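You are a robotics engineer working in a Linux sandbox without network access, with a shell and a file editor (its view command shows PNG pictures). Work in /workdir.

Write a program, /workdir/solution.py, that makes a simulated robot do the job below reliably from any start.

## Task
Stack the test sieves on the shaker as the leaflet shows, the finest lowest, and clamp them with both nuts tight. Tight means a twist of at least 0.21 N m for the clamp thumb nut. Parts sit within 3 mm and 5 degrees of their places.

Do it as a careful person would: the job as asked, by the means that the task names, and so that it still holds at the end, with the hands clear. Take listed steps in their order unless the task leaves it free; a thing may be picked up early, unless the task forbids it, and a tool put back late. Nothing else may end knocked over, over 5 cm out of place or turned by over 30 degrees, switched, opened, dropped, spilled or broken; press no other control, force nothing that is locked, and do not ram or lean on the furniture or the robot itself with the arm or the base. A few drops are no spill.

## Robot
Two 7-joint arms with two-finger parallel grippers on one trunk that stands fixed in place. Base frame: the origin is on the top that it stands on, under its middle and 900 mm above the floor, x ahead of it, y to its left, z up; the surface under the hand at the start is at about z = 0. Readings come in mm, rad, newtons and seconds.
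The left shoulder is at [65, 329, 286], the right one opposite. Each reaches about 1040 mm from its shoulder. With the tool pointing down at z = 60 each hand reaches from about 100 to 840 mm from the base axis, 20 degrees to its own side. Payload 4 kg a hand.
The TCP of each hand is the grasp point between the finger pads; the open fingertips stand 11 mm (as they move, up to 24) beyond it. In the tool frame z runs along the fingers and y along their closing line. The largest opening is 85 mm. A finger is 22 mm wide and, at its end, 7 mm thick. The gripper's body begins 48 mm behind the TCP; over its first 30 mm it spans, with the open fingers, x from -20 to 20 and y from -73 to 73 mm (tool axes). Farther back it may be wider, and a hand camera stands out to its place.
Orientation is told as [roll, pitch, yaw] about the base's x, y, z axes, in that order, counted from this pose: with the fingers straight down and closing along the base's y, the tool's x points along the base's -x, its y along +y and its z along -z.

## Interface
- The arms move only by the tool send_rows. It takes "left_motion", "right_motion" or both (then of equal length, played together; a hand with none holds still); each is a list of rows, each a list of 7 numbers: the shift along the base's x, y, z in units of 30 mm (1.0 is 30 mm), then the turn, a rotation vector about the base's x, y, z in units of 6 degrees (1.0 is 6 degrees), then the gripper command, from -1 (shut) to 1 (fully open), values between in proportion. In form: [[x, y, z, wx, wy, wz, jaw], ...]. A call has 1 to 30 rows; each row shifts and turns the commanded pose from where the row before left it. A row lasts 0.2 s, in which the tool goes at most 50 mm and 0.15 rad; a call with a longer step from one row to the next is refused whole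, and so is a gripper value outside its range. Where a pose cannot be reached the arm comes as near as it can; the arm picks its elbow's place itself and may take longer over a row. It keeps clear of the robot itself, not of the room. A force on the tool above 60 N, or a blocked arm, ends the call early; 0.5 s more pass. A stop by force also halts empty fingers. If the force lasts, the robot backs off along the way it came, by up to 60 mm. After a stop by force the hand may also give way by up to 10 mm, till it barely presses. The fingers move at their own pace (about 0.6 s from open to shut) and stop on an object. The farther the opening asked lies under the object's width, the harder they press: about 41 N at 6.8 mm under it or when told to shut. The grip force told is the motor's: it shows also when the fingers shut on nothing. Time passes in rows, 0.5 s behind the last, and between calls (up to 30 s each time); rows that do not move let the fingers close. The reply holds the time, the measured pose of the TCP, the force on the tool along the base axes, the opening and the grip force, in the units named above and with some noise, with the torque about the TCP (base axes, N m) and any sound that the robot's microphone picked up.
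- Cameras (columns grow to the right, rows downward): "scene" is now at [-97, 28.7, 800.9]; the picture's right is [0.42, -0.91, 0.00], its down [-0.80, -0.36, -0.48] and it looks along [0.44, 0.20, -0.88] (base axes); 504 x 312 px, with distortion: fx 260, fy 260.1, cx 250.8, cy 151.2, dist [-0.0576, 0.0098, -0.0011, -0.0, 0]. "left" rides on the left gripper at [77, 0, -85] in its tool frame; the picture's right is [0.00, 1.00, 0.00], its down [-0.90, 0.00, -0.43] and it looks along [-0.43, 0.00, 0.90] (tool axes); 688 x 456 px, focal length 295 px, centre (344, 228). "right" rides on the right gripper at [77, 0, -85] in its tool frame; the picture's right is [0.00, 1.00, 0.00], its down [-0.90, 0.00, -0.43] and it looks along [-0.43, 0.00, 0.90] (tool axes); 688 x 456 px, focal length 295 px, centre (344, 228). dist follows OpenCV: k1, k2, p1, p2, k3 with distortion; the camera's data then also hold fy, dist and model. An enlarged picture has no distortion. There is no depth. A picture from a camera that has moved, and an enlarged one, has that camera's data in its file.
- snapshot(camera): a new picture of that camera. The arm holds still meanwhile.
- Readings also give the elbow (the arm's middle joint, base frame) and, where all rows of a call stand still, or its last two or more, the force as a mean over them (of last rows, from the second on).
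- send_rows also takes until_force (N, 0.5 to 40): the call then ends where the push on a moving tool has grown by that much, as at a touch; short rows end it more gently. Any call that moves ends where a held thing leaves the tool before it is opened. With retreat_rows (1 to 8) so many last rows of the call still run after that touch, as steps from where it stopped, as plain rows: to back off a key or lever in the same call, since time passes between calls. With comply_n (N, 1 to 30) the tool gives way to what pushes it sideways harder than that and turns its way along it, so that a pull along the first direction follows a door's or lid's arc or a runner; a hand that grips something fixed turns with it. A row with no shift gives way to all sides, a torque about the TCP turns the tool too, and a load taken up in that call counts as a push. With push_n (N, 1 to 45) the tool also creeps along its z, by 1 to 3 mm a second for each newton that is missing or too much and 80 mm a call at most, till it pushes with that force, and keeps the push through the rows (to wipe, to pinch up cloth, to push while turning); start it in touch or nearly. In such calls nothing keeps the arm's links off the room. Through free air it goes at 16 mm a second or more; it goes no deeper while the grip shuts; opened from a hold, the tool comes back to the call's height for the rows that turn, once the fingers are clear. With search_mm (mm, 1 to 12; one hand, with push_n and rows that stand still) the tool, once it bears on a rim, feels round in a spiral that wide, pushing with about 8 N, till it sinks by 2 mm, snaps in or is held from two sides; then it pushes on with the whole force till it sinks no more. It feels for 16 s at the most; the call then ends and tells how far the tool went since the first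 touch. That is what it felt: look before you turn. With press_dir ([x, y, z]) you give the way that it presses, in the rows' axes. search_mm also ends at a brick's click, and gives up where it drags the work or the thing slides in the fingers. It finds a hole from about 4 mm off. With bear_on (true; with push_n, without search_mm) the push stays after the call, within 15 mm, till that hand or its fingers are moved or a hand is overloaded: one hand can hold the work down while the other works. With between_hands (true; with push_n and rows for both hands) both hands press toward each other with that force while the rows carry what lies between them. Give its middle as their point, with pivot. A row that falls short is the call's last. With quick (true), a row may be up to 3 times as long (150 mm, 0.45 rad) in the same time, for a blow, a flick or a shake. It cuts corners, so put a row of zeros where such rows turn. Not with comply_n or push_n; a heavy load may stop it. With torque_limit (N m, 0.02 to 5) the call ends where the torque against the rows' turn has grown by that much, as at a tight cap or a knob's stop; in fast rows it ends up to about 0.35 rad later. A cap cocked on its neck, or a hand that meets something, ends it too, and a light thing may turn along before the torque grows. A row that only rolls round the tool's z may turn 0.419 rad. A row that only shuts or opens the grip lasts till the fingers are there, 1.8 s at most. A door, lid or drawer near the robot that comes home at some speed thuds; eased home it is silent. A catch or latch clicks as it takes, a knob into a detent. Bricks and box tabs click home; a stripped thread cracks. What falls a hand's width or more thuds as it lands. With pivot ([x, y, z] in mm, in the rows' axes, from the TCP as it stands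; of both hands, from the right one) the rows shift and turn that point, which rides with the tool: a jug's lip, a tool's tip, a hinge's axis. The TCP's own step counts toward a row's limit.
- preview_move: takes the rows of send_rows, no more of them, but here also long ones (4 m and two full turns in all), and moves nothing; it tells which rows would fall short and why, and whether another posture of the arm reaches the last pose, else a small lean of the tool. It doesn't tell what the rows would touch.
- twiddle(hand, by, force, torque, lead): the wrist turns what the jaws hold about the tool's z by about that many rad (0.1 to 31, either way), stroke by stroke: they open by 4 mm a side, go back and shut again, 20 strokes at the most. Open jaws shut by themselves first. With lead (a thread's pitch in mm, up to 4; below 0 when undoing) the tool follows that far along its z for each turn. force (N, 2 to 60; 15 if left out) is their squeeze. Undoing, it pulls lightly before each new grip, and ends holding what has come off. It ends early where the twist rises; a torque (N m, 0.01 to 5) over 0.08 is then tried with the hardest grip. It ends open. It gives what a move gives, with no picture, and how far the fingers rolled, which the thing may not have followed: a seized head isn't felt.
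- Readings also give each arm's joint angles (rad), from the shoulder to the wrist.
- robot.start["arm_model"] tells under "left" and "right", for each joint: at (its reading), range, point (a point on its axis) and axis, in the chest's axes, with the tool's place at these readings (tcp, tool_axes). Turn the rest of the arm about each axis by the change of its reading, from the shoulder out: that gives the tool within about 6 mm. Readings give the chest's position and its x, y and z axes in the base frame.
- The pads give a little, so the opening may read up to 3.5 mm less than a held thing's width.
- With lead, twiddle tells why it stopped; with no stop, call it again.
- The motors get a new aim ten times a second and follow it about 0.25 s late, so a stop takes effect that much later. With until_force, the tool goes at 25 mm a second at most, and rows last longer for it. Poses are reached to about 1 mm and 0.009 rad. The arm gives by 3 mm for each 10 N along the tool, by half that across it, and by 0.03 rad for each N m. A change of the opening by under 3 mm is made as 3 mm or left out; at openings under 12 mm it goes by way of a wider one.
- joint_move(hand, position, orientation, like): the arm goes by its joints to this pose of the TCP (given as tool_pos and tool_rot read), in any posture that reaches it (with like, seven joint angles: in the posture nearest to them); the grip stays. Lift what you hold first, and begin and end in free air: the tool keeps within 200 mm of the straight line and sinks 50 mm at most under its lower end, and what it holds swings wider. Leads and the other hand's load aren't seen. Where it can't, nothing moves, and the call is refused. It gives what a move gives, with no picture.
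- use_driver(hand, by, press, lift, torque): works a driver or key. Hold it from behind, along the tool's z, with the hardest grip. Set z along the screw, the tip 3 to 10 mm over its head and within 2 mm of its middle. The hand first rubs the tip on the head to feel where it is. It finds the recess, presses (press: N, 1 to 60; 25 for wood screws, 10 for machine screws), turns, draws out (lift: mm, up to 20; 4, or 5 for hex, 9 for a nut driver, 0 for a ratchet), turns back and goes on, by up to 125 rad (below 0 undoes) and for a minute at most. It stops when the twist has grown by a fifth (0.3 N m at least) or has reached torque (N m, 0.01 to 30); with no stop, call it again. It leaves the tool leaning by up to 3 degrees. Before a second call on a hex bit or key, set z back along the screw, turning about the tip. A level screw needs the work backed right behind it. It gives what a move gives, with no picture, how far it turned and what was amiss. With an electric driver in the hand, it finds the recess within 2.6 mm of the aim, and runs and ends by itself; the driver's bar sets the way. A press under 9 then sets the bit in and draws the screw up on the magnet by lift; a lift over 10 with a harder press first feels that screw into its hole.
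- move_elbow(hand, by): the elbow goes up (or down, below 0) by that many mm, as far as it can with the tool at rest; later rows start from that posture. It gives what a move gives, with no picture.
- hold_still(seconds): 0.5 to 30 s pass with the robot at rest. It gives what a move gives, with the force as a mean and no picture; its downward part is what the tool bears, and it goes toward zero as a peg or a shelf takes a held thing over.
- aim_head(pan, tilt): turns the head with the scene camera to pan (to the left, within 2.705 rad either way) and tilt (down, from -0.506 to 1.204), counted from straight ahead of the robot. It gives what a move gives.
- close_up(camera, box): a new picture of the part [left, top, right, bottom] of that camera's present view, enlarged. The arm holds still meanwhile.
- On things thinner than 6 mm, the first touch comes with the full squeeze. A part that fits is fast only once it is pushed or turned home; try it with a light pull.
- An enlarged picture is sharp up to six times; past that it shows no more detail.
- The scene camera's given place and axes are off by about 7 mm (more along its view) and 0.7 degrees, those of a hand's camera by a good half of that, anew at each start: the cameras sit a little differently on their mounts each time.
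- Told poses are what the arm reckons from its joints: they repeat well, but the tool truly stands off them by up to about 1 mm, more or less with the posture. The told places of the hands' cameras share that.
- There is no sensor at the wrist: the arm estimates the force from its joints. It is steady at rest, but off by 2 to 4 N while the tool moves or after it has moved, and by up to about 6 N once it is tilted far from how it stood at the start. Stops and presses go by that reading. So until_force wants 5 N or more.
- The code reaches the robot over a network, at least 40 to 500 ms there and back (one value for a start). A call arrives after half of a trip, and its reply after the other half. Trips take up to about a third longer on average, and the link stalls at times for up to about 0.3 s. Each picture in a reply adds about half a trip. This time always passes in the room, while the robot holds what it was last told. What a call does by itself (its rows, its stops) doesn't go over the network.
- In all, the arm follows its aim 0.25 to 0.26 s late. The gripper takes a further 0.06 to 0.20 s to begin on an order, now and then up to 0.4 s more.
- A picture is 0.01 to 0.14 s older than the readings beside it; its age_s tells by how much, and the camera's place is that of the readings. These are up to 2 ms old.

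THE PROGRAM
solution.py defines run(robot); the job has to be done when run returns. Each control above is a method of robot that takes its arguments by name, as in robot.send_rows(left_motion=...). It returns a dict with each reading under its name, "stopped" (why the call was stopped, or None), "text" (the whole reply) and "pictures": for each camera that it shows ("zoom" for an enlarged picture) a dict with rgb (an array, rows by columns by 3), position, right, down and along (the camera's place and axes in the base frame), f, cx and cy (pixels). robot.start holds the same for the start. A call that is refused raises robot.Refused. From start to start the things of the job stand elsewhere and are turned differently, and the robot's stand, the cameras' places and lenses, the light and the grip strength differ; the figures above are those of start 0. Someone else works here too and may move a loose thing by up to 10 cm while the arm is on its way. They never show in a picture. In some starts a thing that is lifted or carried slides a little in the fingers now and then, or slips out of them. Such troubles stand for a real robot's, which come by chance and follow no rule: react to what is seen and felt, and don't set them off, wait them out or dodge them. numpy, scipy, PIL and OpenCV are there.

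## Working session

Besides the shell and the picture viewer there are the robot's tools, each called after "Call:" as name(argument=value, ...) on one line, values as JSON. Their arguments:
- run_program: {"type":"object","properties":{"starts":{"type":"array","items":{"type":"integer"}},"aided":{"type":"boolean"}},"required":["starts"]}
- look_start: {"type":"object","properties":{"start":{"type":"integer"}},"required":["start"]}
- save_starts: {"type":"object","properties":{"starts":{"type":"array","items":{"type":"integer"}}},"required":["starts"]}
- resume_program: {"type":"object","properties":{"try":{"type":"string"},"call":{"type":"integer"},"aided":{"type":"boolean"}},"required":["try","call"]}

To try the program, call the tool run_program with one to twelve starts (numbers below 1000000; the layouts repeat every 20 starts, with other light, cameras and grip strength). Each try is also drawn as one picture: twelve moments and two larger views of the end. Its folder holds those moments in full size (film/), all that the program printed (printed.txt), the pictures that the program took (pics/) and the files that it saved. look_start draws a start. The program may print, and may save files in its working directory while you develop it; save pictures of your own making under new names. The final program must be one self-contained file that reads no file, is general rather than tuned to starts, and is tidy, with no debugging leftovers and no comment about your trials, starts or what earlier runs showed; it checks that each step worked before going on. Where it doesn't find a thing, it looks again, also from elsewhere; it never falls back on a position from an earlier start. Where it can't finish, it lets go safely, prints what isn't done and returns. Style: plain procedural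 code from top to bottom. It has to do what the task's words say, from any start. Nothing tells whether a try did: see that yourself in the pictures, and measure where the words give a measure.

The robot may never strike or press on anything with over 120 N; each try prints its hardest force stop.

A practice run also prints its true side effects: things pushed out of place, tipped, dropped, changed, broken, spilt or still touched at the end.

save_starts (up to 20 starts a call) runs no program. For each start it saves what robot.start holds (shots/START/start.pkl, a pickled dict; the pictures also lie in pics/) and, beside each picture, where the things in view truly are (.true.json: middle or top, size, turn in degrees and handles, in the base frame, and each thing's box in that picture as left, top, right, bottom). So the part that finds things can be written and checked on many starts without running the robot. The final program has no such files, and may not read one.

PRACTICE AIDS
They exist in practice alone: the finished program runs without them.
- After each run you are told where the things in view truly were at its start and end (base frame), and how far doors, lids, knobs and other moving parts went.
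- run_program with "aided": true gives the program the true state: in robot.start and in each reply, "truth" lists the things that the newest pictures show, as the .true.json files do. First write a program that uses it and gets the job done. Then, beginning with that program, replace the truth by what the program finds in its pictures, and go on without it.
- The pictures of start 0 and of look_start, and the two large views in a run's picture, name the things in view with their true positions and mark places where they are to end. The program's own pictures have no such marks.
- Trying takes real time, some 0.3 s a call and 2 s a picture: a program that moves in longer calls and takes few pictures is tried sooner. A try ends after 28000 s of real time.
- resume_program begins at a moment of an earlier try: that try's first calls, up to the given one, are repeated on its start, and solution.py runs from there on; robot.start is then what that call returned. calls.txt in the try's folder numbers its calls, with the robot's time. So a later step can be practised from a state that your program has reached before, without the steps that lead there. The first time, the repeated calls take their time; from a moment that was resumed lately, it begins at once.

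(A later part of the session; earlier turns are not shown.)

Call:
run_program(starts=[51,58], aided=true)

```text
start 51: the program ran to its end; ended at 1250 s after 621 calls; force stops 0; side effects: none; picture: runs/015_start51/film.png
truly, at the start (base frame, mm): sieve shaker middle [343.0, -20.0, 123.0], turned -88.0 degrees; catch pan middle [370.0, -296.0, 25.0], turned 47.0 degrees; test sieve middle [422.0, 117.0, 25.0], turned -147.0 degrees; test sieve middle [229.0, -179.0, 25.0], turned 38.0 degrees; test sieve middle [215.0, 215.0, 25.0], turned -135.0 degrees; test sieve middle [458.0, -70.0, 25.0], turned 5.0 degrees; test sieve middle [448.0, 14.0, 25.0], turned 44.0 degrees; test sieve middle [275.0, -300.0, 25.0], turned 102.0 degrees; sieve lid middle [333.0, 209.0, 24.0], turned -80.0 degrees; clamp bar middle [243.0, -23.0, 25.0], turned -88.0 degrees; clamp thumb nut middle [242.0, 109.0, 20.0], turned -121.0 degrees; clamp thumb nut middle [193.0, -295.0, 15.0], turned -90.0 degrees; print key middle [593.0, -160.0, 79.0], slid to -0.0 (shut 0.0, open 3.0); sealer jaw middle [640.0, -451.0, 160.0], turned to -24.0 degrees (shut -24.0, open 0.0); label printer cover middle [661.0, -120.0, 91.0], turned to -0.0 degrees (shut 0.0, open 95.0); label printer middle [610.0, -120.0, 51.0], turned -90.0 degrees
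truly, at the end (base frame, mm): sieve shaker middle [343.0, -20.0, 123.0], turned -88.0 degrees; catch pan middle [343.0, -21.0, 59.0], turned 87.0 degrees; test sieve middle [343.0, -21.0, 79.0], turned -63.0 degrees; test sieve middle [343.0, -21.0, 99.0], turned -152.0 degrees; test sieve middle [342.0, -22.0, 119.0], turned 106.0 degrees; test sieve middle [342.0, -22.0, 139.0], turned -170.0 degrees; test sieve middle [342.0, -23.0, 159.0], turned -169.0 degrees; test sieve middle [342.0, -23.0, 179.0], turned 31.0 degrees; sieve lid middle [342.0, -24.0, 198.0], turned -140.0 degrees; clamp bar middle [343.0, -20.0, 216.0], turned -88.0 degrees; clamp thumb nut middle [345.0, -78.0, 235.0], turned -104.0 degrees; clamp thumb nut middle [341.0, 38.0, 235.0], turned -45.0 degrees; teal t-shirt middle [98.0, 734.0, 32.0], its own corners (two of the hem, then the upper outer ends) [[19.0, 729.0, 1.0], [91.0, 739.0, 1.0], [147.0, 636.0, 1.0], [43.0, 811.0, 1.0]], the middle of its top edge [182.0, 712.0, 5.0], 20% lying open; bench brush middle [250.0, 670.0, 7.0], turned -82.0 degrees; probe thermometer middle [249.0, 443.0, 9.0], turned -100.0 degrees; sample pouch middle [320.0, -645.0, 6.0]
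truly, parts that move: print key slides from 0 (shut) to 3 (open) mm: -0 at the start, -0 to -0 on the way, -0 at the end; sealer jaw turns from -24 (shut) to 0 (open) degrees: -24 at the start, -24 to -24 on the way, -24 at the end; label printer cover turns from 0 (shut) to 95 (open) degrees: -0 at the start, -0 to -0 on the way, -0 at the end; grinder crank turns from 0 (shut) to 360 (open) degrees: -0 at the start, -0 to -0 on the way, -0 at the end
Trouble: the 600 um sieve has been moved
The sieves are stacked and both nuts are tight.

start 58: the program ran to its end; ended at 1267 s after 710 calls; force stops 0; side effects: none; picture: runs/015_start58/film.png
truly, at the start (base frame, mm): sieve shaker middle [354.0, 33.0, 123.0], turned -127.0 degrees; catch pan middle [400.0, -275.0, 25.0], turned 43.0 degrees; test sieve middle [365.0, 180.0, 25.0], turned -90.0 degrees; test sieve middle [273.0, -120.0, 25.0], turned -70.0 degrees; test sieve middle [122.0, 222.0, 13.0], turned -109.0 degrees; test sieve middle [388.0, -164.0, 25.0], turned -179.0 degrees; test sieve middle [285.0, 198.0, 25.0], turned 172.0 degrees; test sieve middle [278.0, -270.0, 25.0], turned -140.0 degrees; sieve lid middle [373.0, 305.0, 24.0], turned -17.0 degrees; clamp bar middle [200.0, 30.0, 25.0], turned -90.0 degrees; clamp thumb nut middle [158.0, 311.0, 20.0], turned -40.0 degrees; clamp thumb nut middle [138.0, -275.0, 15.0], turned 97.0 degrees; sieve stack leaflet middle [582.0, 234.0, 133.0], turned -90.0 degrees; roasted bean jar middle [360.0, 400.0, 50.0], turned -90.0 degrees; print key middle [543.0, -110.0, 79.0], slid to -0.0 (shut 0.0, open 3.0); label printer cover middle [611.0, -70.0, 91.0], turned to -0.0 degrees (shut 0.0, open 95.0)
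truly, at the end (base frame, mm): sieve shaker middle [354.0, 33.0, 123.0], turned -127.0 degrees; catch pan middle [354.0, 33.0, 59.0], turned -24.0 degrees; test sieve middle [354.0, 34.0, 79.0], turned 149.0 degrees; test sieve middle [354.0, 34.0, 99.0], turned 124.0 degrees; test sieve middle [353.0, 34.0, 119.0], turned 103.0 degrees; test sieve middle [352.0, 34.0, 139.0], turned -44.0 degrees; test sieve middle [352.0, 33.0, 159.0], turned -28.0 degrees; test sieve middle [351.0, 33.0, 179.0], turned -90.0 degrees; sieve lid middle [351.0, 33.0, 198.0], turned -13.0 degrees; clamp bar middle [353.0, 33.0, 216.0], turned 53.0 degrees; clamp thumb nut middle [319.0, -13.0, 235.0], turned -176.0 degrees; clamp thumb nut middle [388.0, 80.0, 235.0], turned 157.0 degrees; probe thermometer middle [199.0, 493.0, 9.0], turned -100.0 degrees; sample pouch middle [270.0, -595.0, 6.0]; cup of grounds middle [320.0, 530.0, 33.0], turned -90.0 degrees; teal t-shirt middle [48.0, 784.0, 32.0], its own corners (two of the hem, then the upper outer ends) [[-31.0, 779.0, 1.0], [41.0, 789.0, 1.0], [97.0, 686.0, 1.0], [-7.0, 861.0, 1.0]], the middle of its top edge [132.0, 762.0, 5.0], 20% lying open
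truly, parts that move: print key slides from 0 (shut) to 3 (open) mm: -0 at the start, -0 to -0 on the way, -0 at the end; label printer cover turns from 0 (shut) to 95 (open) degrees: -0 at the start, -0 to -0 on the way, -0 at the end; grinder crank turns from 0 (shut) to 360 (open) degrees: -0 at the start, -0 to -0 on the way, -0 at the end; sealer jaw turns from -24 (shut) to 0 (open) degrees: -24 at the start, -24 to -24 on the way, -24 at the end; sealer timer dial turns from 0 (shut) to 100 (open) degrees: 0 at the start, 0 to 0 on the way, 0 at the end
Trouble: the right arm fell short of its aim
Trouble: the bar does not sit right
The sieves are stacked and both nuts are tight.
```

```bash
cd /workdir && wc -l src/* && cat src/1_head.py src/2_vision.py
```

```text
  203 src/1_head.py
  220 src/2_vision.py
  210 src/3_find.py
  149 src/4_arm.py
  201 src/5_plan.py
  347 src/6_job.py
 1330 total
"""Stack the test sieves on the shaker, finest lowest, and clamp them with the bar and both nuts.

Lengths are in mm. A pose is a pair (R, t): three axes as columns, and a place, in the base frame.
The hand cameras survey the bench and are calibrated on it; every part is found by fitting the edges
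of its known shape to the pictures, and is measured again in the hand before it is put in place.
"""
import cv2
import numpy as np
from numpy.lib.stride_tricks import sliding_window_view
from scipy.ndimage import uniform_filter1d
from scipy.spatial.transform import Rotation

UP = np.array([0.0, 0.0, 1.0])
FINGERS_DOWN = np.diag([-1.0, 1.0, -1.0])
CAMERA_PLACE = np.array([76.8, 0.0, -84.1])
CAMERA_AXES = np.array([[0, -0.9028, -0.4301], [1, 0, 0], [0, -0.4301, 0.9028]])

BOARD_SIZE, BOARD_TOP = (620, 260), 12.0
ROD_OFFSET, ROD_TOP = 58.0, 235.0
SIEVE_HUES = {'200 um sieve': 260, '400 um sieve': 220, '600 um sieve': 131,
              '800 um sieve': 47, '1000 um sieve': 24, '1200 um sieve': 2}
STACK = ['pan', *SIEVE_HUES, 'lid']
NUTS = ['first nut', 'second nut']


class Trouble(Exception):
    """A step that did not work."""


# ---------------------------------------------------------------- geometry

def unit(v):
    return v / np.maximum(np.linalg.norm(v, axis=-1, keepdims=True), 1e-9)


def turn(vector):
    return Rotation.from_rotvec(vector).as_matrix()


def yawed(degrees):
    return turn(np.multiply.outer(np.radians(degrees), UP))


def angle(a, b):
    return np.degrees(np.arccos(np.clip(np.sum(unit(a) * unit(b), -1), -1, 1)))


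def aligning(a, b):
    """The smallest turn that takes direction a to direction b."""
    axis = np.cross(a, b) + [1e-7, 0, 0]
    return turn(unit(axis) * np.radians(angle(a, b))[..., None])


def compose(a, b):
    return a[0] @ b[0], a[0] @ b[1] + a[1]


def inverse(pose):
    return pose[0].T, -pose[1] @ pose[0]


def shifted(pose, by):
    return pose[0], pose[1] + by


def tool_axes(roll, pitch, yaw):
    return Rotation.from_euler('xyz', [roll, pitch, yaw], degrees=True).as_matrix() @ FINGERS_DOWN


def directions(step, lean=180):
    """Directions about step degrees apart that lean up to so many degrees from straight up."""
    found = []
    for tilt in np.radians(np.arange(0, lean + 1, step)):
        count = max(1, round(360 * np.sin(tilt) / step))
        around = np.arange(count) * 2 * np.pi / count
        found += [[np.sin(tilt) * np.cos(a), np.sin(tilt) * np.sin(a), np.cos(tilt)] for a in around]
    return np.array(found)


def grid(*ranges):
    return np.stack(np.meshgrid(*ranges, indexing='ij'), -1).reshape(-1, len(ranges))


def span(half, step):
    return np.linspace(-half, half, 2 * int(np.ceil(half / step)) + 1)


# ---------------------------------------------------------------- shapes

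def make_shape(tubes=(), slabs=(), circles=(), barrels=(), frames=(), step=4.0):
    """A solid and its edges, in the part's own axes, with z up through its middle.

    tubes (x, inner radius, outer radius, bottom, top) and slabs (half length, half width, bottom, top)
    are the solid; circles (x, radius, z), frames (half length, half width, z) and the sides of
    barrels (x, radius, bottom, top) are the lines that show in a picture.
    """
    points, tangents = [], []
    for x, radius, z in circles:
        a = np.linspace(0, 2 * np.pi, max(12, round(2 * np.pi * radius / step)), endpoint=False)
        points.append(np.c_[x + radius * np.cos(a), radius * np.sin(a), np.full(len(a), z)])
        tangents.append(np.c_[-np.sin(a), np.cos(a), np.zeros(len(a))])
    for length, width, z in frames:
        for side in (-1, 1):
            for edge, along in ((grid(span(length - step, step), [side * width], [z]), [1, 0, 0]),
                                (grid([side * length], span(width - step, step), [z]), [0, 1, 0])):
                points.append(edge)
                tangents.append(np.tile(along, (len(edge), 1)))
    sides = [(x, radius * side, (bottom + top) / 2 + z) for x, radius, bottom, top in barrels
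             for side in (-1, 1) for z in span((top - bottom) / 2 - 2, step)]
    points = np.vstack(points)
    return {'tubes': tubes, 'slabs': slabs, 'points': points, 'tangents': np.vstack(tangents),
            'sides': np.array(sides).reshape(-1, 3), 'size': np.linalg.norm(points, axis=1).max()}


SIEVE = make_shape(
    tubes=[(0, 26, 29, -6.5, 12.6), (0, 0, 25.5, -13, -6.5)], barrels=[(0, 29, -7, 13)], step=3.0,
    circles=[(0, 28.4, 13), (0, 29, 12.4), (0, 26.4, 13), (0, 25.25, -6.3), (0, 28.9, -7), (0, 25.5, -13)])
LID = make_shape(
    tubes=[(0, 0, 28, -6, -2), (0, 0, 29, -6, -3), (0, 0, 25.5, -12, -6), (0, 0, 12, -2, 11.5)],
    barrels=[(0, 12, -2, 11)], step=3.0,
    circles=[(0, 27.95, -2), (0, 29, -3), (0, 29, -6), (0, 11.9, 11.2), (0, 12, -2), (0, 25.5, -12)])
NUT = make_shape(
    tubes=[(0, 4.3, 14.7, -4.5, 7.3), (0, 4.3, 7.4, -7.3, -4.5)], barrels=[(0, 15.2, -4.5, 7.5)], step=1.5,
    circles=[(0, 14.4, 7.5), (0, 15, 6.9), (0, 4.45, 6.8), (0, 15, -3.9), (0, 14.4, -4.5),
             (0, 7.2, -7.2), (0, 7.5, -4.5), (0, 4.45, -6.8)])
BAR = make_shape(
    slabs=[(73.8, 12.8, -4.8, 4.8)], frames=[(73.8, 12.8, 4.8), (73.8, 12.8, -4.8)],
    circles=[(x, 5, z) for x in (-ROD_OFFSET, ROD_OFFSET) for z in (-4.8, 4.8)])
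SHAKER = make_shape(
    slabs=[(80, 50, -34, 0)], tubes=[(0, 26.2, 32.2, 0, 6)], frames=[(80, 50, -2)],
    circles=[(0, 26.2, 6), (0, 32.2, 6), (0, 32.2, 0), (0, 26.2, 0)],
    barrels=[(x, 6, 10, 160) for x in (-ROD_OFFSET, ROD_OFFSET)], step=6.0)


def rod_tips(*offsets):
    return make_shape(tubes=[(x, 0, 4, -24, -1) for x in offsets], barrels=[(x, 4, -14, -1) for x in offsets],
                      circles=[(x, radius, z) for x in offsets for radius, z in ((3, 0), (4, -1))], step=0.8)


ONE_TIP, BOTH_TIPS = rod_tips(0), rod_tips(-ROD_OFFSET, ROD_OFFSET)


def shape_of(name):
    return NUT if name in NUTS else {'lid': LID, 'bar': BAR, 'shaker': SHAKER}.get(name, SIEVE)


def inside(shape, points, skin=0.15):
    x, y, z = np.moveaxis(points, -1, 0)
    found = np.zeros(x.shape, bool)
    for middle, inner, outer, bottom, top in shape['tubes']:
        radius = np.hypot(x - middle, y)
        found |= (radius > (inner and inner + skin)) & (radius < outer - skin) & (z > bottom + skin) & (z < top - skin)
    for length, width, bottom, top in shape['slabs']:
        found |= (abs(x) < length - skin) & (abs(y) < width - skin) & (z > bottom + skin) & (z < top - skin)
    return found


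def outline(shape, eyes):
    """For each eye (in the part's axes): points on the edges, their tangents, and which of them it sees."""
    x, radius, z = shape['sides'].T
    bearing = np.arctan2(eyes[:, 1:2], eyes[:, :1] - x)
    bearing = bearing + np.arccos(np.clip(radius / np.hypot(eyes[:, 1:2], eyes[:, :1] - x + 1e-6), -1, 1))
    sides = np.stack([x + radius * np.cos(bearing), radius * np.sin(bearing), z + 0 * bearing], -1)
    fixed = np.broadcast_to(shape['points'], (len(eyes), *shape['points'].shape))
    points = np.concatenate([fixed, sides], 1).astype(np.float32)
    tangents = np.vstack([shape['tangents'], np.tile(UP, (len(x), 1))])
    rays = unit(eyes[:, None] - points).astype(np.float32)
    seen = np.ones(points.shape[:2], bool)
    for distance in (1, 2, 3.5, *np.arange(5, 58, 2.5)):
        seen &= ~inside(shape, points + np.float32(distance) * rays)
    return points, tangents, seen


def fingertip(opening):
    """How far the fingertips stand beyond the TCP."""
    return np.sqrt(57.0 ** 2 - (opening / 2 - 4.9) ** 2) - 32.5


def finger_boxes(opening):
    """Fingers, knuckles and palm as boxes (lowest corner, highest corner) in the tool's axes."""
    gap, tip = opening / 2, fingertip(opening)
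    half = [([-11, gap, -30], [11, gap + 7.5, tip]),
            ([-11, gap, -30], [11, gap + 14, tip - 7]),
            ([-19, gap, -50], [19, min(gap + 31, 73), tip - 42]),
            ([-20, 0, -75], [20, max(gap + 25, 62), -34])]
    mirrored = [([low[0], -high[1], low[2]], [high[0], -low[1], high[2]]) for low, high in half]
    return np.array(half + mirrored, float)


def gripper_points(opening):
    """Points on the skin of the gripper, its camera and the wrist, in the tool's axes."""
    boxes = [*finger_boxes(opening), ([37, -12, -116], [96, 12, -84]), ([-54, -16, -121], [-37, 16, -85]),
             ([44, -45, -169], [76, 45, -137])]
    parts = []
    for low, high in boxes:
        points = grid(*[np.linspace(a, b, int((b - a) / 9) + 2) for a, b in zip(low, high)])
        parts.append(points[((points == low) | (points == high)).any(1)])
    ring = yawed(np.arange(0, 360, 12))[:, :, 0]
    for radius, heights in ((37, np.arange(-150, -60, 14)), (45, np.arange(-330, -150, 25))):
        parts += [ring * radius + UP * z for z in heights]
    return np.vstack(parts)


# ---------------------------------------------------------------- pictures

def make_view(picture, hand, opening):
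    """A picture with its camera's data as told, and a mask of the pixels that the gripper leaves free."""
    u, _, vt = np.linalg.svd(np.transpose([picture['right'], picture['down'], picture['along']]))
    told = (u @ vt, np.array(picture['position'], float))
    tool = told[0] @ CAMERA_AXES.T
    rgb = np.asarray(picture['rgb'], np.float32)
    return {'hand': hand, 'rgb': rgb, 'told': told, 'opening': opening, 'f': picture['f'],
            'centre': np.array([picture['cx'], picture['cy']]) - 0.5,
            'tool': (tool, told[1] - tool @ CAMERA_PLACE),
            'log': cv2.GaussianBlur(np.log(rgb + 25), (0, 0), 0.6 if picture['f'] < 500 else 1.2)}


def mount_view(view, mount):
    """Put the camera where it truly sits: mount is its shift and turn in its own axes."""
    axes, place = view['told']
    view['axes'], view['eye'] = axes @ turn(mount[3:]), place + axes @ mount[:3]
    view['free'] = np.ones(view['rgb'].shape[:2], np.uint8)
    for box in finger_boxes(view['opening']):
        pixels = project(view, grid(*box.T) @ view['tool'][0].T + view['tool'][1])
        cv2.fillConvexPoly(view['free'], cv2.convexHull(np.clip(pixels, -2e4, 2e4).astype(np.int32)), 0)
    view['free'] = cv2.erode(view['free'], np.ones((5, 5)), borderValue=0)
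    return view


def project(view, points):
    local = (points - view['eye']) @ view['axes']
    return view['centre'] + view['f'] * local[..., :2] / np.maximum(local[..., 2:], 1.0)


def rays_of(view, pixels):
    return unit(np.concatenate([(pixels - view['centre']) / view['f'], np.ones_like(pixels[..., :1])], -1)
                @ view['axes'].T)


def sample(image, pixels):
    return cv2.remap(image, np.atleast_3d(pixels.T).T.astype(np.float32), None, cv2.INTER_LINEAR)


def shows(view, points):
    return sample(view['free'], project(view, np.reshape(points, (1, -1, 3))))[0] > 0


def plane(z, step, x=(-60, 720), y=(-620, 680)):
    """A level grid of points over the bench, rows along y."""
    xs, ys = np.meshgrid(np.arange(*x, step), np.arange(*y, step))
    return np.dstack([xs, ys, np.full(xs.shape, z)]).astype(float)


# ---------------------------------------------------------------- calibration

def features(view):
    """Features of the picture as seen from straight above: their rays in the camera's axes, and descriptors."""
    step = 1.1
    points = plane(10, step)
    pixels = project(view, points)
    top = cv2.remap(view['rgb'].mean(2).astype(np.uint8), pixels.astype(np.float32), None, cv2.INTER_CUBIC)
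    sift = cv2.SIFT_create(1500, contrastThreshold=0.015)
    keys = sift.detect(top, sample(cv2.erode(view['free'], np.ones((15, 15))), pixels))
    keys = list({(round(key.pt[0]), round(key.pt[1])): key for key in keys}.values())
    for key in keys:
        key.angle = 0
    keys, descriptors = sift.compute(top, keys)
    places = points[0, 0] + np.array([[*key.pt, 0.25] for key in keys]) * step - 0.25 * step
    return unit((places - view['eye']) @ view['axes']), descriptors


def ray_gaps(eyes, axes, first, second, ray1, ray2):
    """By how many radians matched rays miss each other, and how far along each of them that is."""
    a, b = np.einsum('nij,nj->ni', axes[first], ray1), np.einsum('nij,nj->ni', axes[second], ray2)
    normal, base = np.cross(a, b), eyes[second] - eyes[first]
    depths = [np.sum(np.cross(base, ray) * normal, 1) / np.sum(normal ** 2, 1) for ray in (b, a)]
    return np.sum(base * unit(normal), 1) / np.hypot(*depths), np.minimum(*depths)


def calibrate(views):
    """Each hand camera's shift and turn on its mount, such that rays to the same feature meet."""
    found = [features(mount_view(view, np.zeros(6))) for view in views]
    pairs = [(i, j, found[i][0][best.queryIdx], found[j][0][best.trainIdx])
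             for i in range(len(views)) for j in range(i)
             for best, other in cv2.BFMatcher().knnMatch(found[i][1], found[j][1], k=2)
             if best.distance < 0.7 * other.distance]
    if len(pairs) < 200:
        raise Trouble('the pictures show too little to calibrate the cameras')
    pairs = [np.array(column) for column in zip(*pairs)]
    eyes, axes = np.array([view['eye'] for view in views]), np.array([view['axes'] for view in views])
    gaps, depths = ray_gaps(eyes, axes, *pairs)
    pairs = [column[(abs(gaps) < 0.04) & (depths > 100) & (depths < 1000)] for column in pairs]
    owner = np.array([view['hand'] == 'left' for view in views], int)
    mount_spread, view_spread = np.repeat([5, 0.01], 3), np.repeat([0.3, 0.0007], 3)

    def misses(x):
        x = x.reshape(-1, 6)
        off = x[owner] * mount_spread + x[2:] * view_spread
        return 295 * ray_gaps(eyes + np.einsum('nij,nj->ni', axes, off[:, :3]), axes @ turn(off[:, 3:]), *pairs)[0]

    x = np.zeros(6 * (2 + len(views)))
    for scale in (3, 3, 1.5, 0.7, 0.5, 0.5, 0.5):
        miss = misses(x)
        slopes = np.array([misses(x + step) - miss for step in 1e-3 * np.eye(len(x))]) / 1e-3
        weighted = slopes / (scale ** 2 + miss ** 2)
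        x -= np.linalg.solve(weighted @ slopes.T + np.eye(len(x)), weighted @ miss + x)
    return {'right': x[:6] * mount_spread, 'left': x[6:12] * mount_spread}


# ---------------------------------------------------------------- fitting shapes to edges

def doubled_angles(image):
    """Cosine and sine of twice the direction of the edge at each pixel; near zero where there is none."""
    dy, dx = np.gradient(image, axis=(0, 1))
    xx, yy, xy = (dx * dx).mean(2), (dy * dy).mean(2), (dx * dy).mean(2)
    return np.dstack([yy - xx, -2 * xy]) / (xx + yy + 0.04 ** 2)[..., None]


def edge_field(view, point, scale, half):
    """The picture as from a camera aimed at the point, scale mm to a pixel: that camera's axes, and the
    edges' directions as doubled angles."""
    along = unit(point - view['eye'])
    right = unit(np.cross(view['axes'][:, 1], along))
    axes = np.c_[right, np.cross(along, right), along]
    finer = view['f'] * scale / np.linalg.norm(point - view['eye'])
    steps = np.arange(-half, half + 1) * scale
    pixels = project(view, point + steps[None, :, None] * axes[:, 0] + steps[:, None, None] * axes[:, 1])
    image = sample(cv2.GaussianBlur(view['log'], (0, 0), 0.4 * finer) if finer > 1.5 else view['log'], pixels)
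    free = cv2.erode(sample(view['free'], pixels), np.ones((3, 3))).astype(np.float32)
    field = doubled_angles(image) * free[..., None]
    return axes, cv2.GaussianBlur(field, (0, 0), 0.6)


def spot(shape, point, turns, shifts, views, count=4):
    """The first turn, and those unlike it that match the pictures' edges best, each with its best shift."""
    half = 24
    scale = shape['size'] / (half - 4)
    reach = int(np.ceil(np.linalg.norm(shifts, axis=1).max() / scale))
    total = np.zeros((len(turns), len(shifts))) - 1e-3 * np.linalg.norm(shifts, axis=1)
    for view in views:
        axes, field = edge_field(view, point, scale, half + reach)
        points, tangents, seen = outline(shape, (view['eye'] - point) @ turns)
        to_camera = np.swapaxes(turns, 1, 2) @ axes
        local, tangents = points @ to_camera, tangents @ to_camera
        depth = np.linalg.norm(point - view['eye'])
        cells = np.rint(local[..., :2] * depth / (depth + local[..., 2:]) / scale).astype(int)
        cells = np.clip(cells + half, 0, 2 * half)
        line = (tangents[..., 0] + 1j * tangents[..., 1]) ** 2 * seen
        line = line / np.sqrt(abs(line) + 1e-6)
        line = line / np.sqrt(abs(line).sum(1, keepdims=True))
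        templates = np.zeros((len(turns), 2, 2 * half + 1, 2 * half + 1), np.float32)
        for channel, part in enumerate((line.real, line.imag)):
            np.add.at(templates, (np.arange(len(turns))[:, None], channel, cells[..., 1], cells[..., 0]), part)
        patches = sliding_window_view(field, (2 * half + 1, 2 * half + 1), (0, 1))
        response = templates.reshape(len(turns), -1) @ patches.reshape((2 * reach + 1) ** 2, -1).T
        moved = np.rint(shifts @ axes[:, :2] / scale).astype(int) + reach
        total += response[:, moved[:, 1] * (2 * reach + 1) + moved[:, 0]]
    best, chosen, axis = total.max(1), {0}, turns[:, :, 0 if shape is BAR else 2]
    for _ in range(count):
        chosen.add(best.argmax())
        best[angle(axis, axis[best.argmax()]) < 20] = -np.inf
    return [(turns[k], point + shifts[total[k].argmax()]) for k in sorted(chosen)]


def find_edges(shape, pose, view, reach):
    """Seek each visible edge point up to reach mm to either side. Gives the points (in the part's axes), the
    normals of the planes through the eye in which the edges were found, and how clear the edges are."""
    R, t = pose
    points, tangents, seen = outline(shape, (view['eye'] - t)[None] @ R)
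    world, along = points[0] @ R.T + t, tangents @ R.T
    across = np.cross(unit(world - view['eye']), along)
    keep = seen[0] & shows(view, world) & (np.linalg.norm(across, axis=1) > 0.3)
    if not keep.any():
        return np.zeros((0, 3)), np.zeros((0, 3)), np.zeros(0)
    world, along, across = world[keep], along[keep], unit(across[keep])
    pixel = np.linalg.norm(t - view['eye']) / view['f']
    blur = max(0.7 * pixel, reach / 5)
    steps = span(reach + blur, blur / 2)
    line = world[:, None] + steps[:, None] * across[:, None]
    profiles = np.array([sample(view['log'], project(view, line + k * 1.5 * blur * along[:, None])) for k in (-1, 0, 1)])
    slopes = profiles[:, :, 4:] - profiles[:, :, :-4]
    # A true edge rises alike at neighbouring points; a mesh or a grain does not.
    steady = np.mean(uniform_filter1d(slopes.mean(0), 3, 0) ** 2, 2)
    strength = steady / (uniform_filter1d(np.mean(slopes ** 2, (0, 3)), 3, 0) + 0.05 ** 2)
    contrast, steps = np.sqrt(steady), steps[2:-2]
    peak = np.zeros(contrast.shape, bool)
    peak[:, 1:-1] = (contrast[:, 1:-1] >= contrast[:, :-2]) & (contrast[:, 1:-1] > contrast[:, 2:])
    peak &= sample(view['free'], project(view, line)).all(1)[:, None]
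    merit = peak * strength * contrast / (contrast + 0.1) * np.exp(-(steps / reach) ** 2)
    k, rows = np.clip(merit.argmax(1), 1, len(steps) - 2), np.arange(len(world))
    before, at, after = contrast[rows, k - 1], contrast[rows, k], contrast[rows, k + 1]
    offset = steps[k] + (steps[1] - steps[0]) * np.clip((after - before) / (2 * (2 * at - before - after) + 1e-9), -1, 1)
    normals = unit(np.cross(world + offset[:, None] * across - view['eye'], along))
    return points[0][keep], normals, (strength * peak)[rows, k]


def fit(shape, pose, views, reach=3.0, spread=(10, 10, 10, 20, 20, 20), frame=np.eye(3)):
    """Move a pose till the shape's edges lie on those in the pictures; also gives how well they then do (0 to 1).

    spread tells how far the given pose may be off, along and about the frame's axes (mm, degrees).
    """
    R, t = pose
    stiffness = np.kron(np.eye(2), frame) / np.r_[spread[:3], np.radians(spread[3:])]
    stiffness = stiffness @ stiffness.T
    for width in np.geomspace(reach, 0.7, 7):
        found = []
        for view in views:
            pixel = np.linalg.norm(t - view['eye']) / view['f']
            points, normals, strength = find_edges(shape, (R, t), view, max(width, 1.3 * pixel))
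            found.append(np.c_[points, normals, normals @ view['eye'], strength, 0 * strength + 0.3 * pixel + 0.2])
        found = np.vstack(found)
        points, normals, (level, strength, noise) = found[:, :3], found[:, 3:6], found[:, 6:].T
        for _ in range(3):
            miss = np.sum(normals * (points @ R.T + t), 1) - level
            slopes = np.c_[normals, np.cross(points @ R.T, normals)]
            weighted = slopes.T * 0.3 * strength / (np.maximum(noise, width / 3) ** 2 + miss ** 2)
            drift = np.r_[t - pose[1], Rotation.from_matrix(R @ pose[0].T).as_rotvec()]
            step = -np.linalg.solve(weighted @ slopes + stiffness, weighted @ miss + stiffness @ drift)
            R, t = turn(step[3:]) @ R, t + step[:3]
    support = np.sum(strength * np.exp(-(miss / noise) ** 2 / 2))
    return (R, t), support / np.sqrt((len(miss) + 10) * len(views) * 0.6 * len(shape['points']))
```

```bash
cd /workdir && cat src/3_find.py src/4_arm.py
```

```text
# ---------------------------------------------------------------- finding things

MAP_STEP = 2.0


def top_view(views, paint, z):
    """The mean over the views of paint(view, pixels) on a level plane; zero where under two views see it."""
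    points = plane(z, MAP_STEP)
    total, count = 0.0, 0.0
    for view in views:
        pixels = project(view, points)
        free = cv2.erode(sample(view['free'], pixels), np.ones((3, 3))).astype(np.float32)
        total, count = total + free * paint(view, pixels), count + free
    return np.where(count >= 2, total / np.maximum(count, 1), 0)


def kernel_cells(radius):
    steps = span(np.ceil(radius / MAP_STEP) * MAP_STEP, MAP_STEP)
    return np.meshgrid(steps, steps)


def peaks(score, count, apart):
    """Indices of the highest places of a map, at least so many mm apart."""
    score, found = score.copy(), []
    for _ in range(count):
        found.append(np.unravel_index(score.argmax(), score.shape))
        cv2.circle(score, [int(k) for k in found[-1][::-1]], int(apart / MAP_STEP), -1e9, -1)
    return found


def rectangles(top, length, width, z, count=1):
    """Poses of the rectangles on a top view that stand out most from a band round them."""
    x, y = kernel_cells(np.hypot(length, width) / 2 + 25)
    best, best_yaw = np.full(top.shape, -1e9), np.zeros(top.shape)
    for yaw in np.arange(0, 180, min(4, 600 / length)):
        cos, sin = np.cos(np.radians(yaw)), np.sin(np.radians(yaw))
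        beyond = np.maximum(abs(x * cos + y * sin) - length / 2, abs(y * cos - x * sin) - width / 2)
        within, around = (beyond < 0) & (beyond > -25), (beyond > 0) & (beyond < 25)
        score = cv2.filter2D(top.astype(np.float32), -1, within / within.sum() - around / around.sum())
        best_yaw[score > best] = yaw
        best = np.maximum(best, score)
    return [(yawed(best_yaw[k]), plane(z, MAP_STEP)[k]) for k in peaks(best, count, length / 2)]


def roundness(views, radius, z):
    """A top view of how well the edges round each place run in a circle of about this radius."""
    def paint(view, pixels):
        field = doubled_angles(sample(cv2.GaussianBlur(view['log'], (0, 0), 0.5), pixels))
        return field[..., 0] + 1j * field[..., 1]

    field = top_view(views, paint, z)
    x, y = kernel_cells(radius + 12)
    ring = np.exp(-((np.hypot(x, y) - radius + 1) / 5) ** 2)
    ring = ring / ring.sum() * np.exp(2j * np.arctan2(x, -y))
    return cv2.filter2D(field.real, -1, ring.real) + cv2.filter2D(field.imag, -1, ring.imag)


def beyond_board(board, points):
    """How far outside the board's outline the points lie; below zero over it."""
    return (abs((points - board[1]) @ board[0])[..., :2] - np.array(BOARD_SIZE) / 2).max(-1)


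def ground(board, points):
    return BOARD_TOP * (beyond_board(board, points) < 0)


def find_board(views):
    """The board is the grey rectangle on the wood."""
    def paint(view, pixels):
        return np.clip(0.8 - sample(view['log'][..., 0] - view['log'][..., 2], pixels), 0, 0.7)

    return rectangles(top_view(views, paint, BOARD_TOP), *BOARD_SIZE, BOARD_TOP)[0]


def board_white(views, board):
    """The colour in which these views show the board."""
    spots = grid(span(300, 10), span(120, 10), [0]) @ board[0].T + board[1]
    return np.median(np.vstack([sample(view['rgb'], project(view, spots[None]))[0][shows(view, spots)]
                                for view in views]), 0)


def colours(view, pixels):
    """Hue, saturation and value at these pixels, with the board as white."""
    rgb = sample(view['rgb'], pixels) / view['white']
    return np.moveaxis(cv2.cvtColor(rgb, cv2.COLOR_RGB2HSV), -1, 0)


def tint(name, view, pixels):
    """Which of these pixels have the colour that marks the named thing."""
    hue, saturation, value = colours(view, pixels)
    if name in SIEVE_HUES:
        warm = 10 < SIEVE_HUES[name] < 60
        return (abs((hue - SIEVE_HUES[name] + 180) % 360 - 180) < (7 if warm else 13)) & (saturation > (0.58 if warm else 0.4))
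    if name in NUTS:
        return (hue < 65) & ((hue > 37.5) & (saturation > 0.3) | (hue > 31) & (saturation > 0.6))
    if name == 'shaker':
        return (abs(hue - 214) < 15) & (abs(saturation - 0.26) < 0.14)
    if name == 'pan':
        return (saturation < 0.22) & (value > 0.45)
    return (saturation < 0.35) & (value < 0.55)


def best_views(views, point, count=6):
    around = point + grid([-15, 15], [-15, 15], [0])
    return sorted((view for view in views if shows(view, around).all()),
                  key=lambda view: np.linalg.norm(view['eye'] - point))[:count]


def body(shape, pose, step=4.0):
    """Points that fill a thing."""
    points = grid(*[np.linspace(-half, half, int(2 * half / step) + 2) for half in abs(shape['points']).max(0)])
    return np.vstack([points[inside(shape, points, -0.1)], shape['points']]) @ pose[0].T + pose[1]


def likeness(name, pose, views):
    """From 0 to 1: how well the colour at this pose suits the named thing."""
    knob = grid(span(6, 3), span(6, 3), [8]) @ pose[0].T + pose[1]
    points = knob if name == 'lid' else body(shape_of(name), pose)
    share = np.mean(np.concatenate([tint(name, view, project(view, points[None]))[0][shows(view, points)]
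                                    for view in views] + [[0]]))
    return np.interp(share, {'pan': (0.5, 0.75), 'bar': (0.2, 0.6), 'lid': (0.3, 0.8)}.get(name, (0.05, 0.2)), (0, 1))


def oddness(shape, pose, board):
    """How unlike a thing at rest a pose is: off the ground or in it, propped up by nothing, or overturned."""
    points = shape['points'] @ pose[0].T + pose[1]
    gap = abs((points[:, 2] - ground(board, points)).min())
    tilt = angle(pose[0][:, 2], UP)
    askew = min(tilt, abs(tilt - 90), 180 - tilt) * (abs(beyond_board(board, pose[1])) > shape['size'])
    return (np.clip(gap - 2.5, 0, 8) * 0.012 + np.clip(askew - 6, 0, 12) * 0.008
            + 0.05 * (tilt > 60) + 0.12 * (tilt > 120))


def locate(shape, point, views, board, within):
    """The pose of a thing that rests within so many mm of the point, and how well it fits."""
    turns = yawed(np.arange(0, 180, 3)) if shape is BAR else aligning(UP, directions(15))
    steps = span(within, shape['size'] / 22)
    standing = np.array([0, BOARD_TOP]) - shape['points'][:, 2].min() - point[2]
    starts = spot(shape, point, turns, grid(steps, steps, steps), views)
    if shape is not BAR and abs(standing).min() < 20:
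        starts += spot(shape, point, turns[:1], grid(steps, steps, standing), views, 0)
    fits = [fit(shape, pose, views, 2.5, (10, 10, 10, 0.3 if shape is BAR else 20, 20, 20), pose[0]) for pose in starts]
    return max(((pose, quality - oddness(shape, pose, board)) for pose, quality in fits), key=lambda found: found[1])


def find_shaker(views, board):
    top = top_view(views, lambda view, pixels: tint('shaker', view, pixels), 46)
    pose = rectangles(top * (beyond_board(board, plane(46, MAP_STEP)) < 60), 160, 100, 46)[0]
    return fit(SHAKER, pose, best_views(views, pose[1], 10), 6, (5, 5, 1, 0.1, 0.1, 5))


def footprints(things, margin):
    """A top view that is 0 under these things and within the margin of them, else 1."""
    cells = plane(0, MAP_STEP)
    free = np.ones(cells.shape[:2], np.float32)
    for name, pose in things.items():
        filled = (body(shape_of(name), pose)[:, :2] - cells[0, 0, :2]) / MAP_STEP
        cv2.fillConvexPoly(free, cv2.convexHull(np.rint(filled).astype(np.int32)), 0)
    return cv2.erode(free, (np.hypot(*kernel_cells(margin)) <= margin).astype(np.uint8))


def likely_places(name, views, level, allowed):
    """Where on a level the colour and the outline of the named thing show most."""
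    z, radius = (level + 5, 15) if name in NUTS else (level + 16, 29)
    top = top_view(views, lambda view, pixels: tint(name, view, pixels), z) * allowed
    if name == 'bar':
        return [pose[1] for pose in rectangles(top, 148, 26, z, 2)]
    disc = np.hypot(*kernel_cells(radius)) < radius
    share = cv2.filter2D(top, -1, disc / disc.sum()) / (0.6 if name == 'pan' else 0.12)
    score = roundness(views, radius, z) * allowed * np.clip(share, 0.2, 1)
    return [plane(z, MAP_STEP)[k] for k in peaks(score, 3 if name in SIEVE_HUES else 5, radius)]


def find_thing(name, views, board, points, known, wrong):
    """The pose near one of the points that suits a thing best, leaving out the known things and the places
    found wrong before; None if none suits it."""
    shape, best, best_merit = shape_of(name), None, 0.12
    for point in points:
        near = best_views(views, point)
        if len(near) >= 2:
            pose, quality = locate(shape, point, near, board, 12)
            merit = (quality * max(likeness(name, pose, near), 0.0 if name in SIEVE_HUES else 0.4)
                     - np.clip(beyond_board(board, pose[1]) - 75, 0, 200) / 1000
                     - sum(0.12 for place in wrong if np.linalg.norm(place - pose[1]) < 12))
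            if merit > best_merit and not any(np.linalg.norm(other[1] - pose[1]) < 15 for other in known.values()):
                best, best_merit = pose, merit
    return best


def clutter(views, board, known):
    """Heights of whatever else stands on the bench: the space through which no view sees bare ground."""
    cells = plane(0, 3 * MAP_STEP)
    heights, standing = np.zeros(cells.shape[:2], np.float32), np.ones(cells.shape[:2], bool)
    for z in range(10, 260, 16):
        points = cells + z * UP
        for view in views:
            pixels = project(view, points)
            hue, saturation, value = colours(view, pixels)
            hits = points + (points - view['eye']) * (z - BOARD_TOP) / (view['eye'][2] - z)
            bare = np.where(beyond_board(board, hits) < 0, saturation < 0.2,
                            (abs(hue - 33) < 9) & (saturation > 0.2) & (saturation < 0.62))
            standing &= ~(bare & (value > 0.55) & (sample(view['free'], pixels) > 0))
        heights[standing] = z
    heights = cv2.resize(heights, plane(0, MAP_STEP).shape[1::-1], interpolation=cv2.INTER_NEAREST)
    heights *= footprints(known, 12) * (beyond_board(board, plane(0, MAP_STEP)) > 8)
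    heights = cv2.morphologyEx(heights, cv2.MORPH_OPEN, np.ones((7, 7)))
    # Clear glass shows the ground through it, so allow for more than is seen.
    return np.minimum(cv2.dilate(heights, (np.hypot(*kernel_cells(12)) <= 12).astype(np.uint8)) * 1.8, 270)


# ---------------------------------------------------------------- arms and hands

HANDS = {'right': 1, 'left': -1}
UPPER_ARM, FOREARM, WRIST_TO_TCP = 420.8, 314.3, 309.5
SAFE_HEIGHT = 330.0


def posture(w, hand, R, t):
    """Elbow-up joint angles for tool poses, and how much room (about in radians) they leave before a limit."""
    mirror = np.array([1, HANDS[hand], 1])
    R = R * mirror * mirror[:, None]
    shoulder = w['shoulder'][hand] * mirror
    wrist = t * mirror - WRIST_TO_TCP * R[..., 2] - shoulder
    x, y, z = np.moveaxis(wrist, -1, 0)
    reach = np.linalg.norm(wrist, axis=-1)
    heading = np.arctan2(y, x)
    elbow = np.arccos(np.clip((reach ** 2 - UPPER_ARM ** 2 - FOREARM ** 2) / (2 * UPPER_ARM * FOREARM), -1, 1))
    lean = np.arctan2(np.hypot(x, y), z) - np.arctan2(FOREARM * np.sin(elbow), UPPER_ARM + FOREARM * np.cos(elbow))
    forearm = turn(np.multiply.outer(heading, UP)) @ turn(np.multiply.outer(lean + elbow, [0, 1, 0]))
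    rest = np.swapaxes(forearm, -1, -2) @ R
    twist, bend = np.arctan2(-rest[..., 1, 2], rest[..., 0, 2]), np.arccos(np.clip(rest[..., 2, 2], -1, 1))
    roll = np.arctan2(rest[..., 2, 1], rest[..., 2, 0])
    rooms = [2.2 - abs(heading), elbow - 0.35, 2.44 - elbow, 2.3 - abs(twist), bend - 0.25, 1.97 - bend, 2.9 - abs(roll)]
    for column, needed in ((-shoulder[:2], 85), (shoulder[:2] * [0, -2], 115)):
        along = np.clip(wrist[..., :2] @ column / (x * x + y * y + 1), 0, 1)
        rooms.append((np.linalg.norm(along[..., None] * wrist[..., :2] - column, axis=-1) - needed) / 100)
    return np.stack([heading, lean, 0 * x, elbow, twist, bend, roll], -1), np.min(rooms, 0)


def reached_by(w, hand, angles):
    """The tool pose that such joint angles give."""
    heading, lean, _, elbow, twist, bend, roll = angles
    mirror = np.array([1, HANDS[hand], 1])
    upper_arm, forearm = Rotation.from_euler('ZY', [[heading, lean], [heading, lean + elbow]]).as_matrix()
    R = forearm @ Rotation.from_euler('ZYZ', [-twist, bend, np.pi - roll]).as_matrix()
    reach = UPPER_ARM * upper_arm[:, 2] + FOREARM * forearm[:, 2] + WRIST_TO_TCP * R[:, 2]
    return R * mirror * mirror[:, None], w['shoulder'][hand] + reach * mirror


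def tool_pose(w, hand):
    reply = w['reply']
    return tool_axes(*np.degrees(reply[f'{hand}_tool_rot'])), np.array(reply[f'{hand}_tool_pos'], float)


def opening_of(w, hand):
    return w['reply'][f'{hand}_opening']


def check_hold(w):
    """Notice when the held thing has left the fingers."""
    held = w['held']
    if held and opening_of(w, held['hand']) < held['width'] - 12:
        w['held'] = None
        w['stale'] = True
        raise Trouble(f"the {held['name']} slipped out of the fingers")


def glide(w, hand, pose, step=40.0, touch=None):
    """Go straight to a pose. With touch (N), stop at a touch and tell whether there was one."""
    (R, t), jaw = w['aim'][hand], float(np.clip(w['jaw'][hand] / 42.5 - 1, -1, 1))
    shift, swivel = pose[1] - t, np.degrees(Rotation.from_matrix(pose[0] @ R.T).as_rotvec())
    count = int(max(1, np.ceil(np.linalg.norm(shift) / step), np.ceil(np.linalg.norm(swivel) / 7)))
    row = [*(shift / count / 30).tolist(), *(swivel / count / 6).tolist(), jaw]
    for done in range(0, count, 30):
        options = {'until_force': touch} if touch else {}
        w['reply'] = w['robot'].send_rows(**{f'{hand}_motion': [row] * min(30, count - done)}, **options)
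        w['aim'][hand] = tool_pose(w, hand)
        check_hold(w)
        if w['reply']['stopped'] and touch:
            return True
        if w['reply']['stopped']:
            raise Trouble(f"the {hand} arm was {w['reply']['stopped']}")
    R, t = w['aim'][hand]
    if np.linalg.norm(t - pose[1]) > 5 or angle(R.T, pose[0].T).max() > 3:
        raise Trouble(f'the {hand} arm fell short of its aim')
    w['aim'][hand] = pose
    return False


def set_jaw(w, hand, opening):
    w['jaw'][hand] = opening
    glide(w, hand, w['aim'][hand])


def swing(w, hand, pose):
    """A long move by the joints, in stages that keep the hand over the bench's things and under its shelf."""
    here = tool_pose(w, hand)
    first, last = posture(w, hand, *here)[0], posture(w, hand, *pose)[0]
    w['parked'][hand] = False
    for share in np.linspace(0, 1, int(abs(last - first)[:6].max() / 0.6) + 2)[1:]:
        angles = first + share * (last - first)
        R, t = reached_by(w, hand, angles)
        t[2] = here[1][2] + share * (pose[1][2] - here[1][2])
        orientation = Rotation.from_matrix(R @ FINGERS_DOWN).as_euler('xyz')
        try:
            w['reply'] = w['robot'].joint_move(hand=hand, position=t.tolist(), orientation=orientation.tolist(),
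                                               like=angles.tolist())
        except w['robot'].Refused as refusal:
            raise Trouble(f'the {hand} arm cannot go there: {refusal}') from refusal
        w['aim'][hand] = tool_pose(w, hand)
        check_hold(w)
        if w['reply']['stopped']:
            raise Trouble(f"the {hand} arm was {w['reply']['stopped']}")
    w['reply'] = w['robot'].hold_still(seconds=0.5)
    w['aim'][hand] = tool_pose(w, hand)


def back_out(w, hand):
    """Go up again along the way that the hand came down."""
    while w['way_back'][hand]:
        glide(w, hand, w['way_back'][hand][-1])
        w['way_back'][hand].pop()


def park(w, hand):
    back_out(w, hand)
    if not w['parked'][hand]:
        swing(w, hand, (tool_axes(0, 0, 150 * HANDS[hand]), np.array([140.0, -600 * HANDS[hand], 370])))
        w['parked'][hand] = True


def go(w, hand, way):
    """With the other hand out of the way, swing to the first pose of a way and glide down through the rest."""
    park(w, 'left' if hand == 'right' else 'right')
    back_out(w, hand)
    swing(w, hand, way[0])
    for behind, ahead in zip(way, way[1:]):
        w['way_back'][hand].append(behind)
        glide(w, hand, ahead)


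def look(w, hand, point=None, radius=None):
    """A view from a hand's camera; with a point, enlarged to about the radius round it."""
    if point is None:
        picture = w['robot'].snapshot(camera=hand)['pictures'][hand]
    else:
        lens, (R, t) = w['lens'][hand], tool_pose(w, hand)
        size = np.array(np.shape(lens['rgb'])[1::-1])
        local = ((point - t) @ R - CAMERA_PLACE) @ CAMERA_AXES
        half = size / size[1] * np.clip(lens['f'] * radius * np.linalg.norm(local) / local[2] ** 2, 38, size[1] / 2)
        middle = np.clip([lens['cx'], lens['cy']] + lens['f'] * local[:2] / local[2], half, size - half)
        box = np.rint([*(middle - half), *(middle + half)]).astype(int).tolist()
        picture = w['robot'].close_up(camera=hand, box=box)['pictures']['zoom']
    view = mount_view(make_view(picture, hand, opening_of(w, hand)), w['mount'].get(hand, np.zeros(6)))
    view['white'] = w['white'].get(hand)
    w['aim'][hand] = view['tool']
    return view
```

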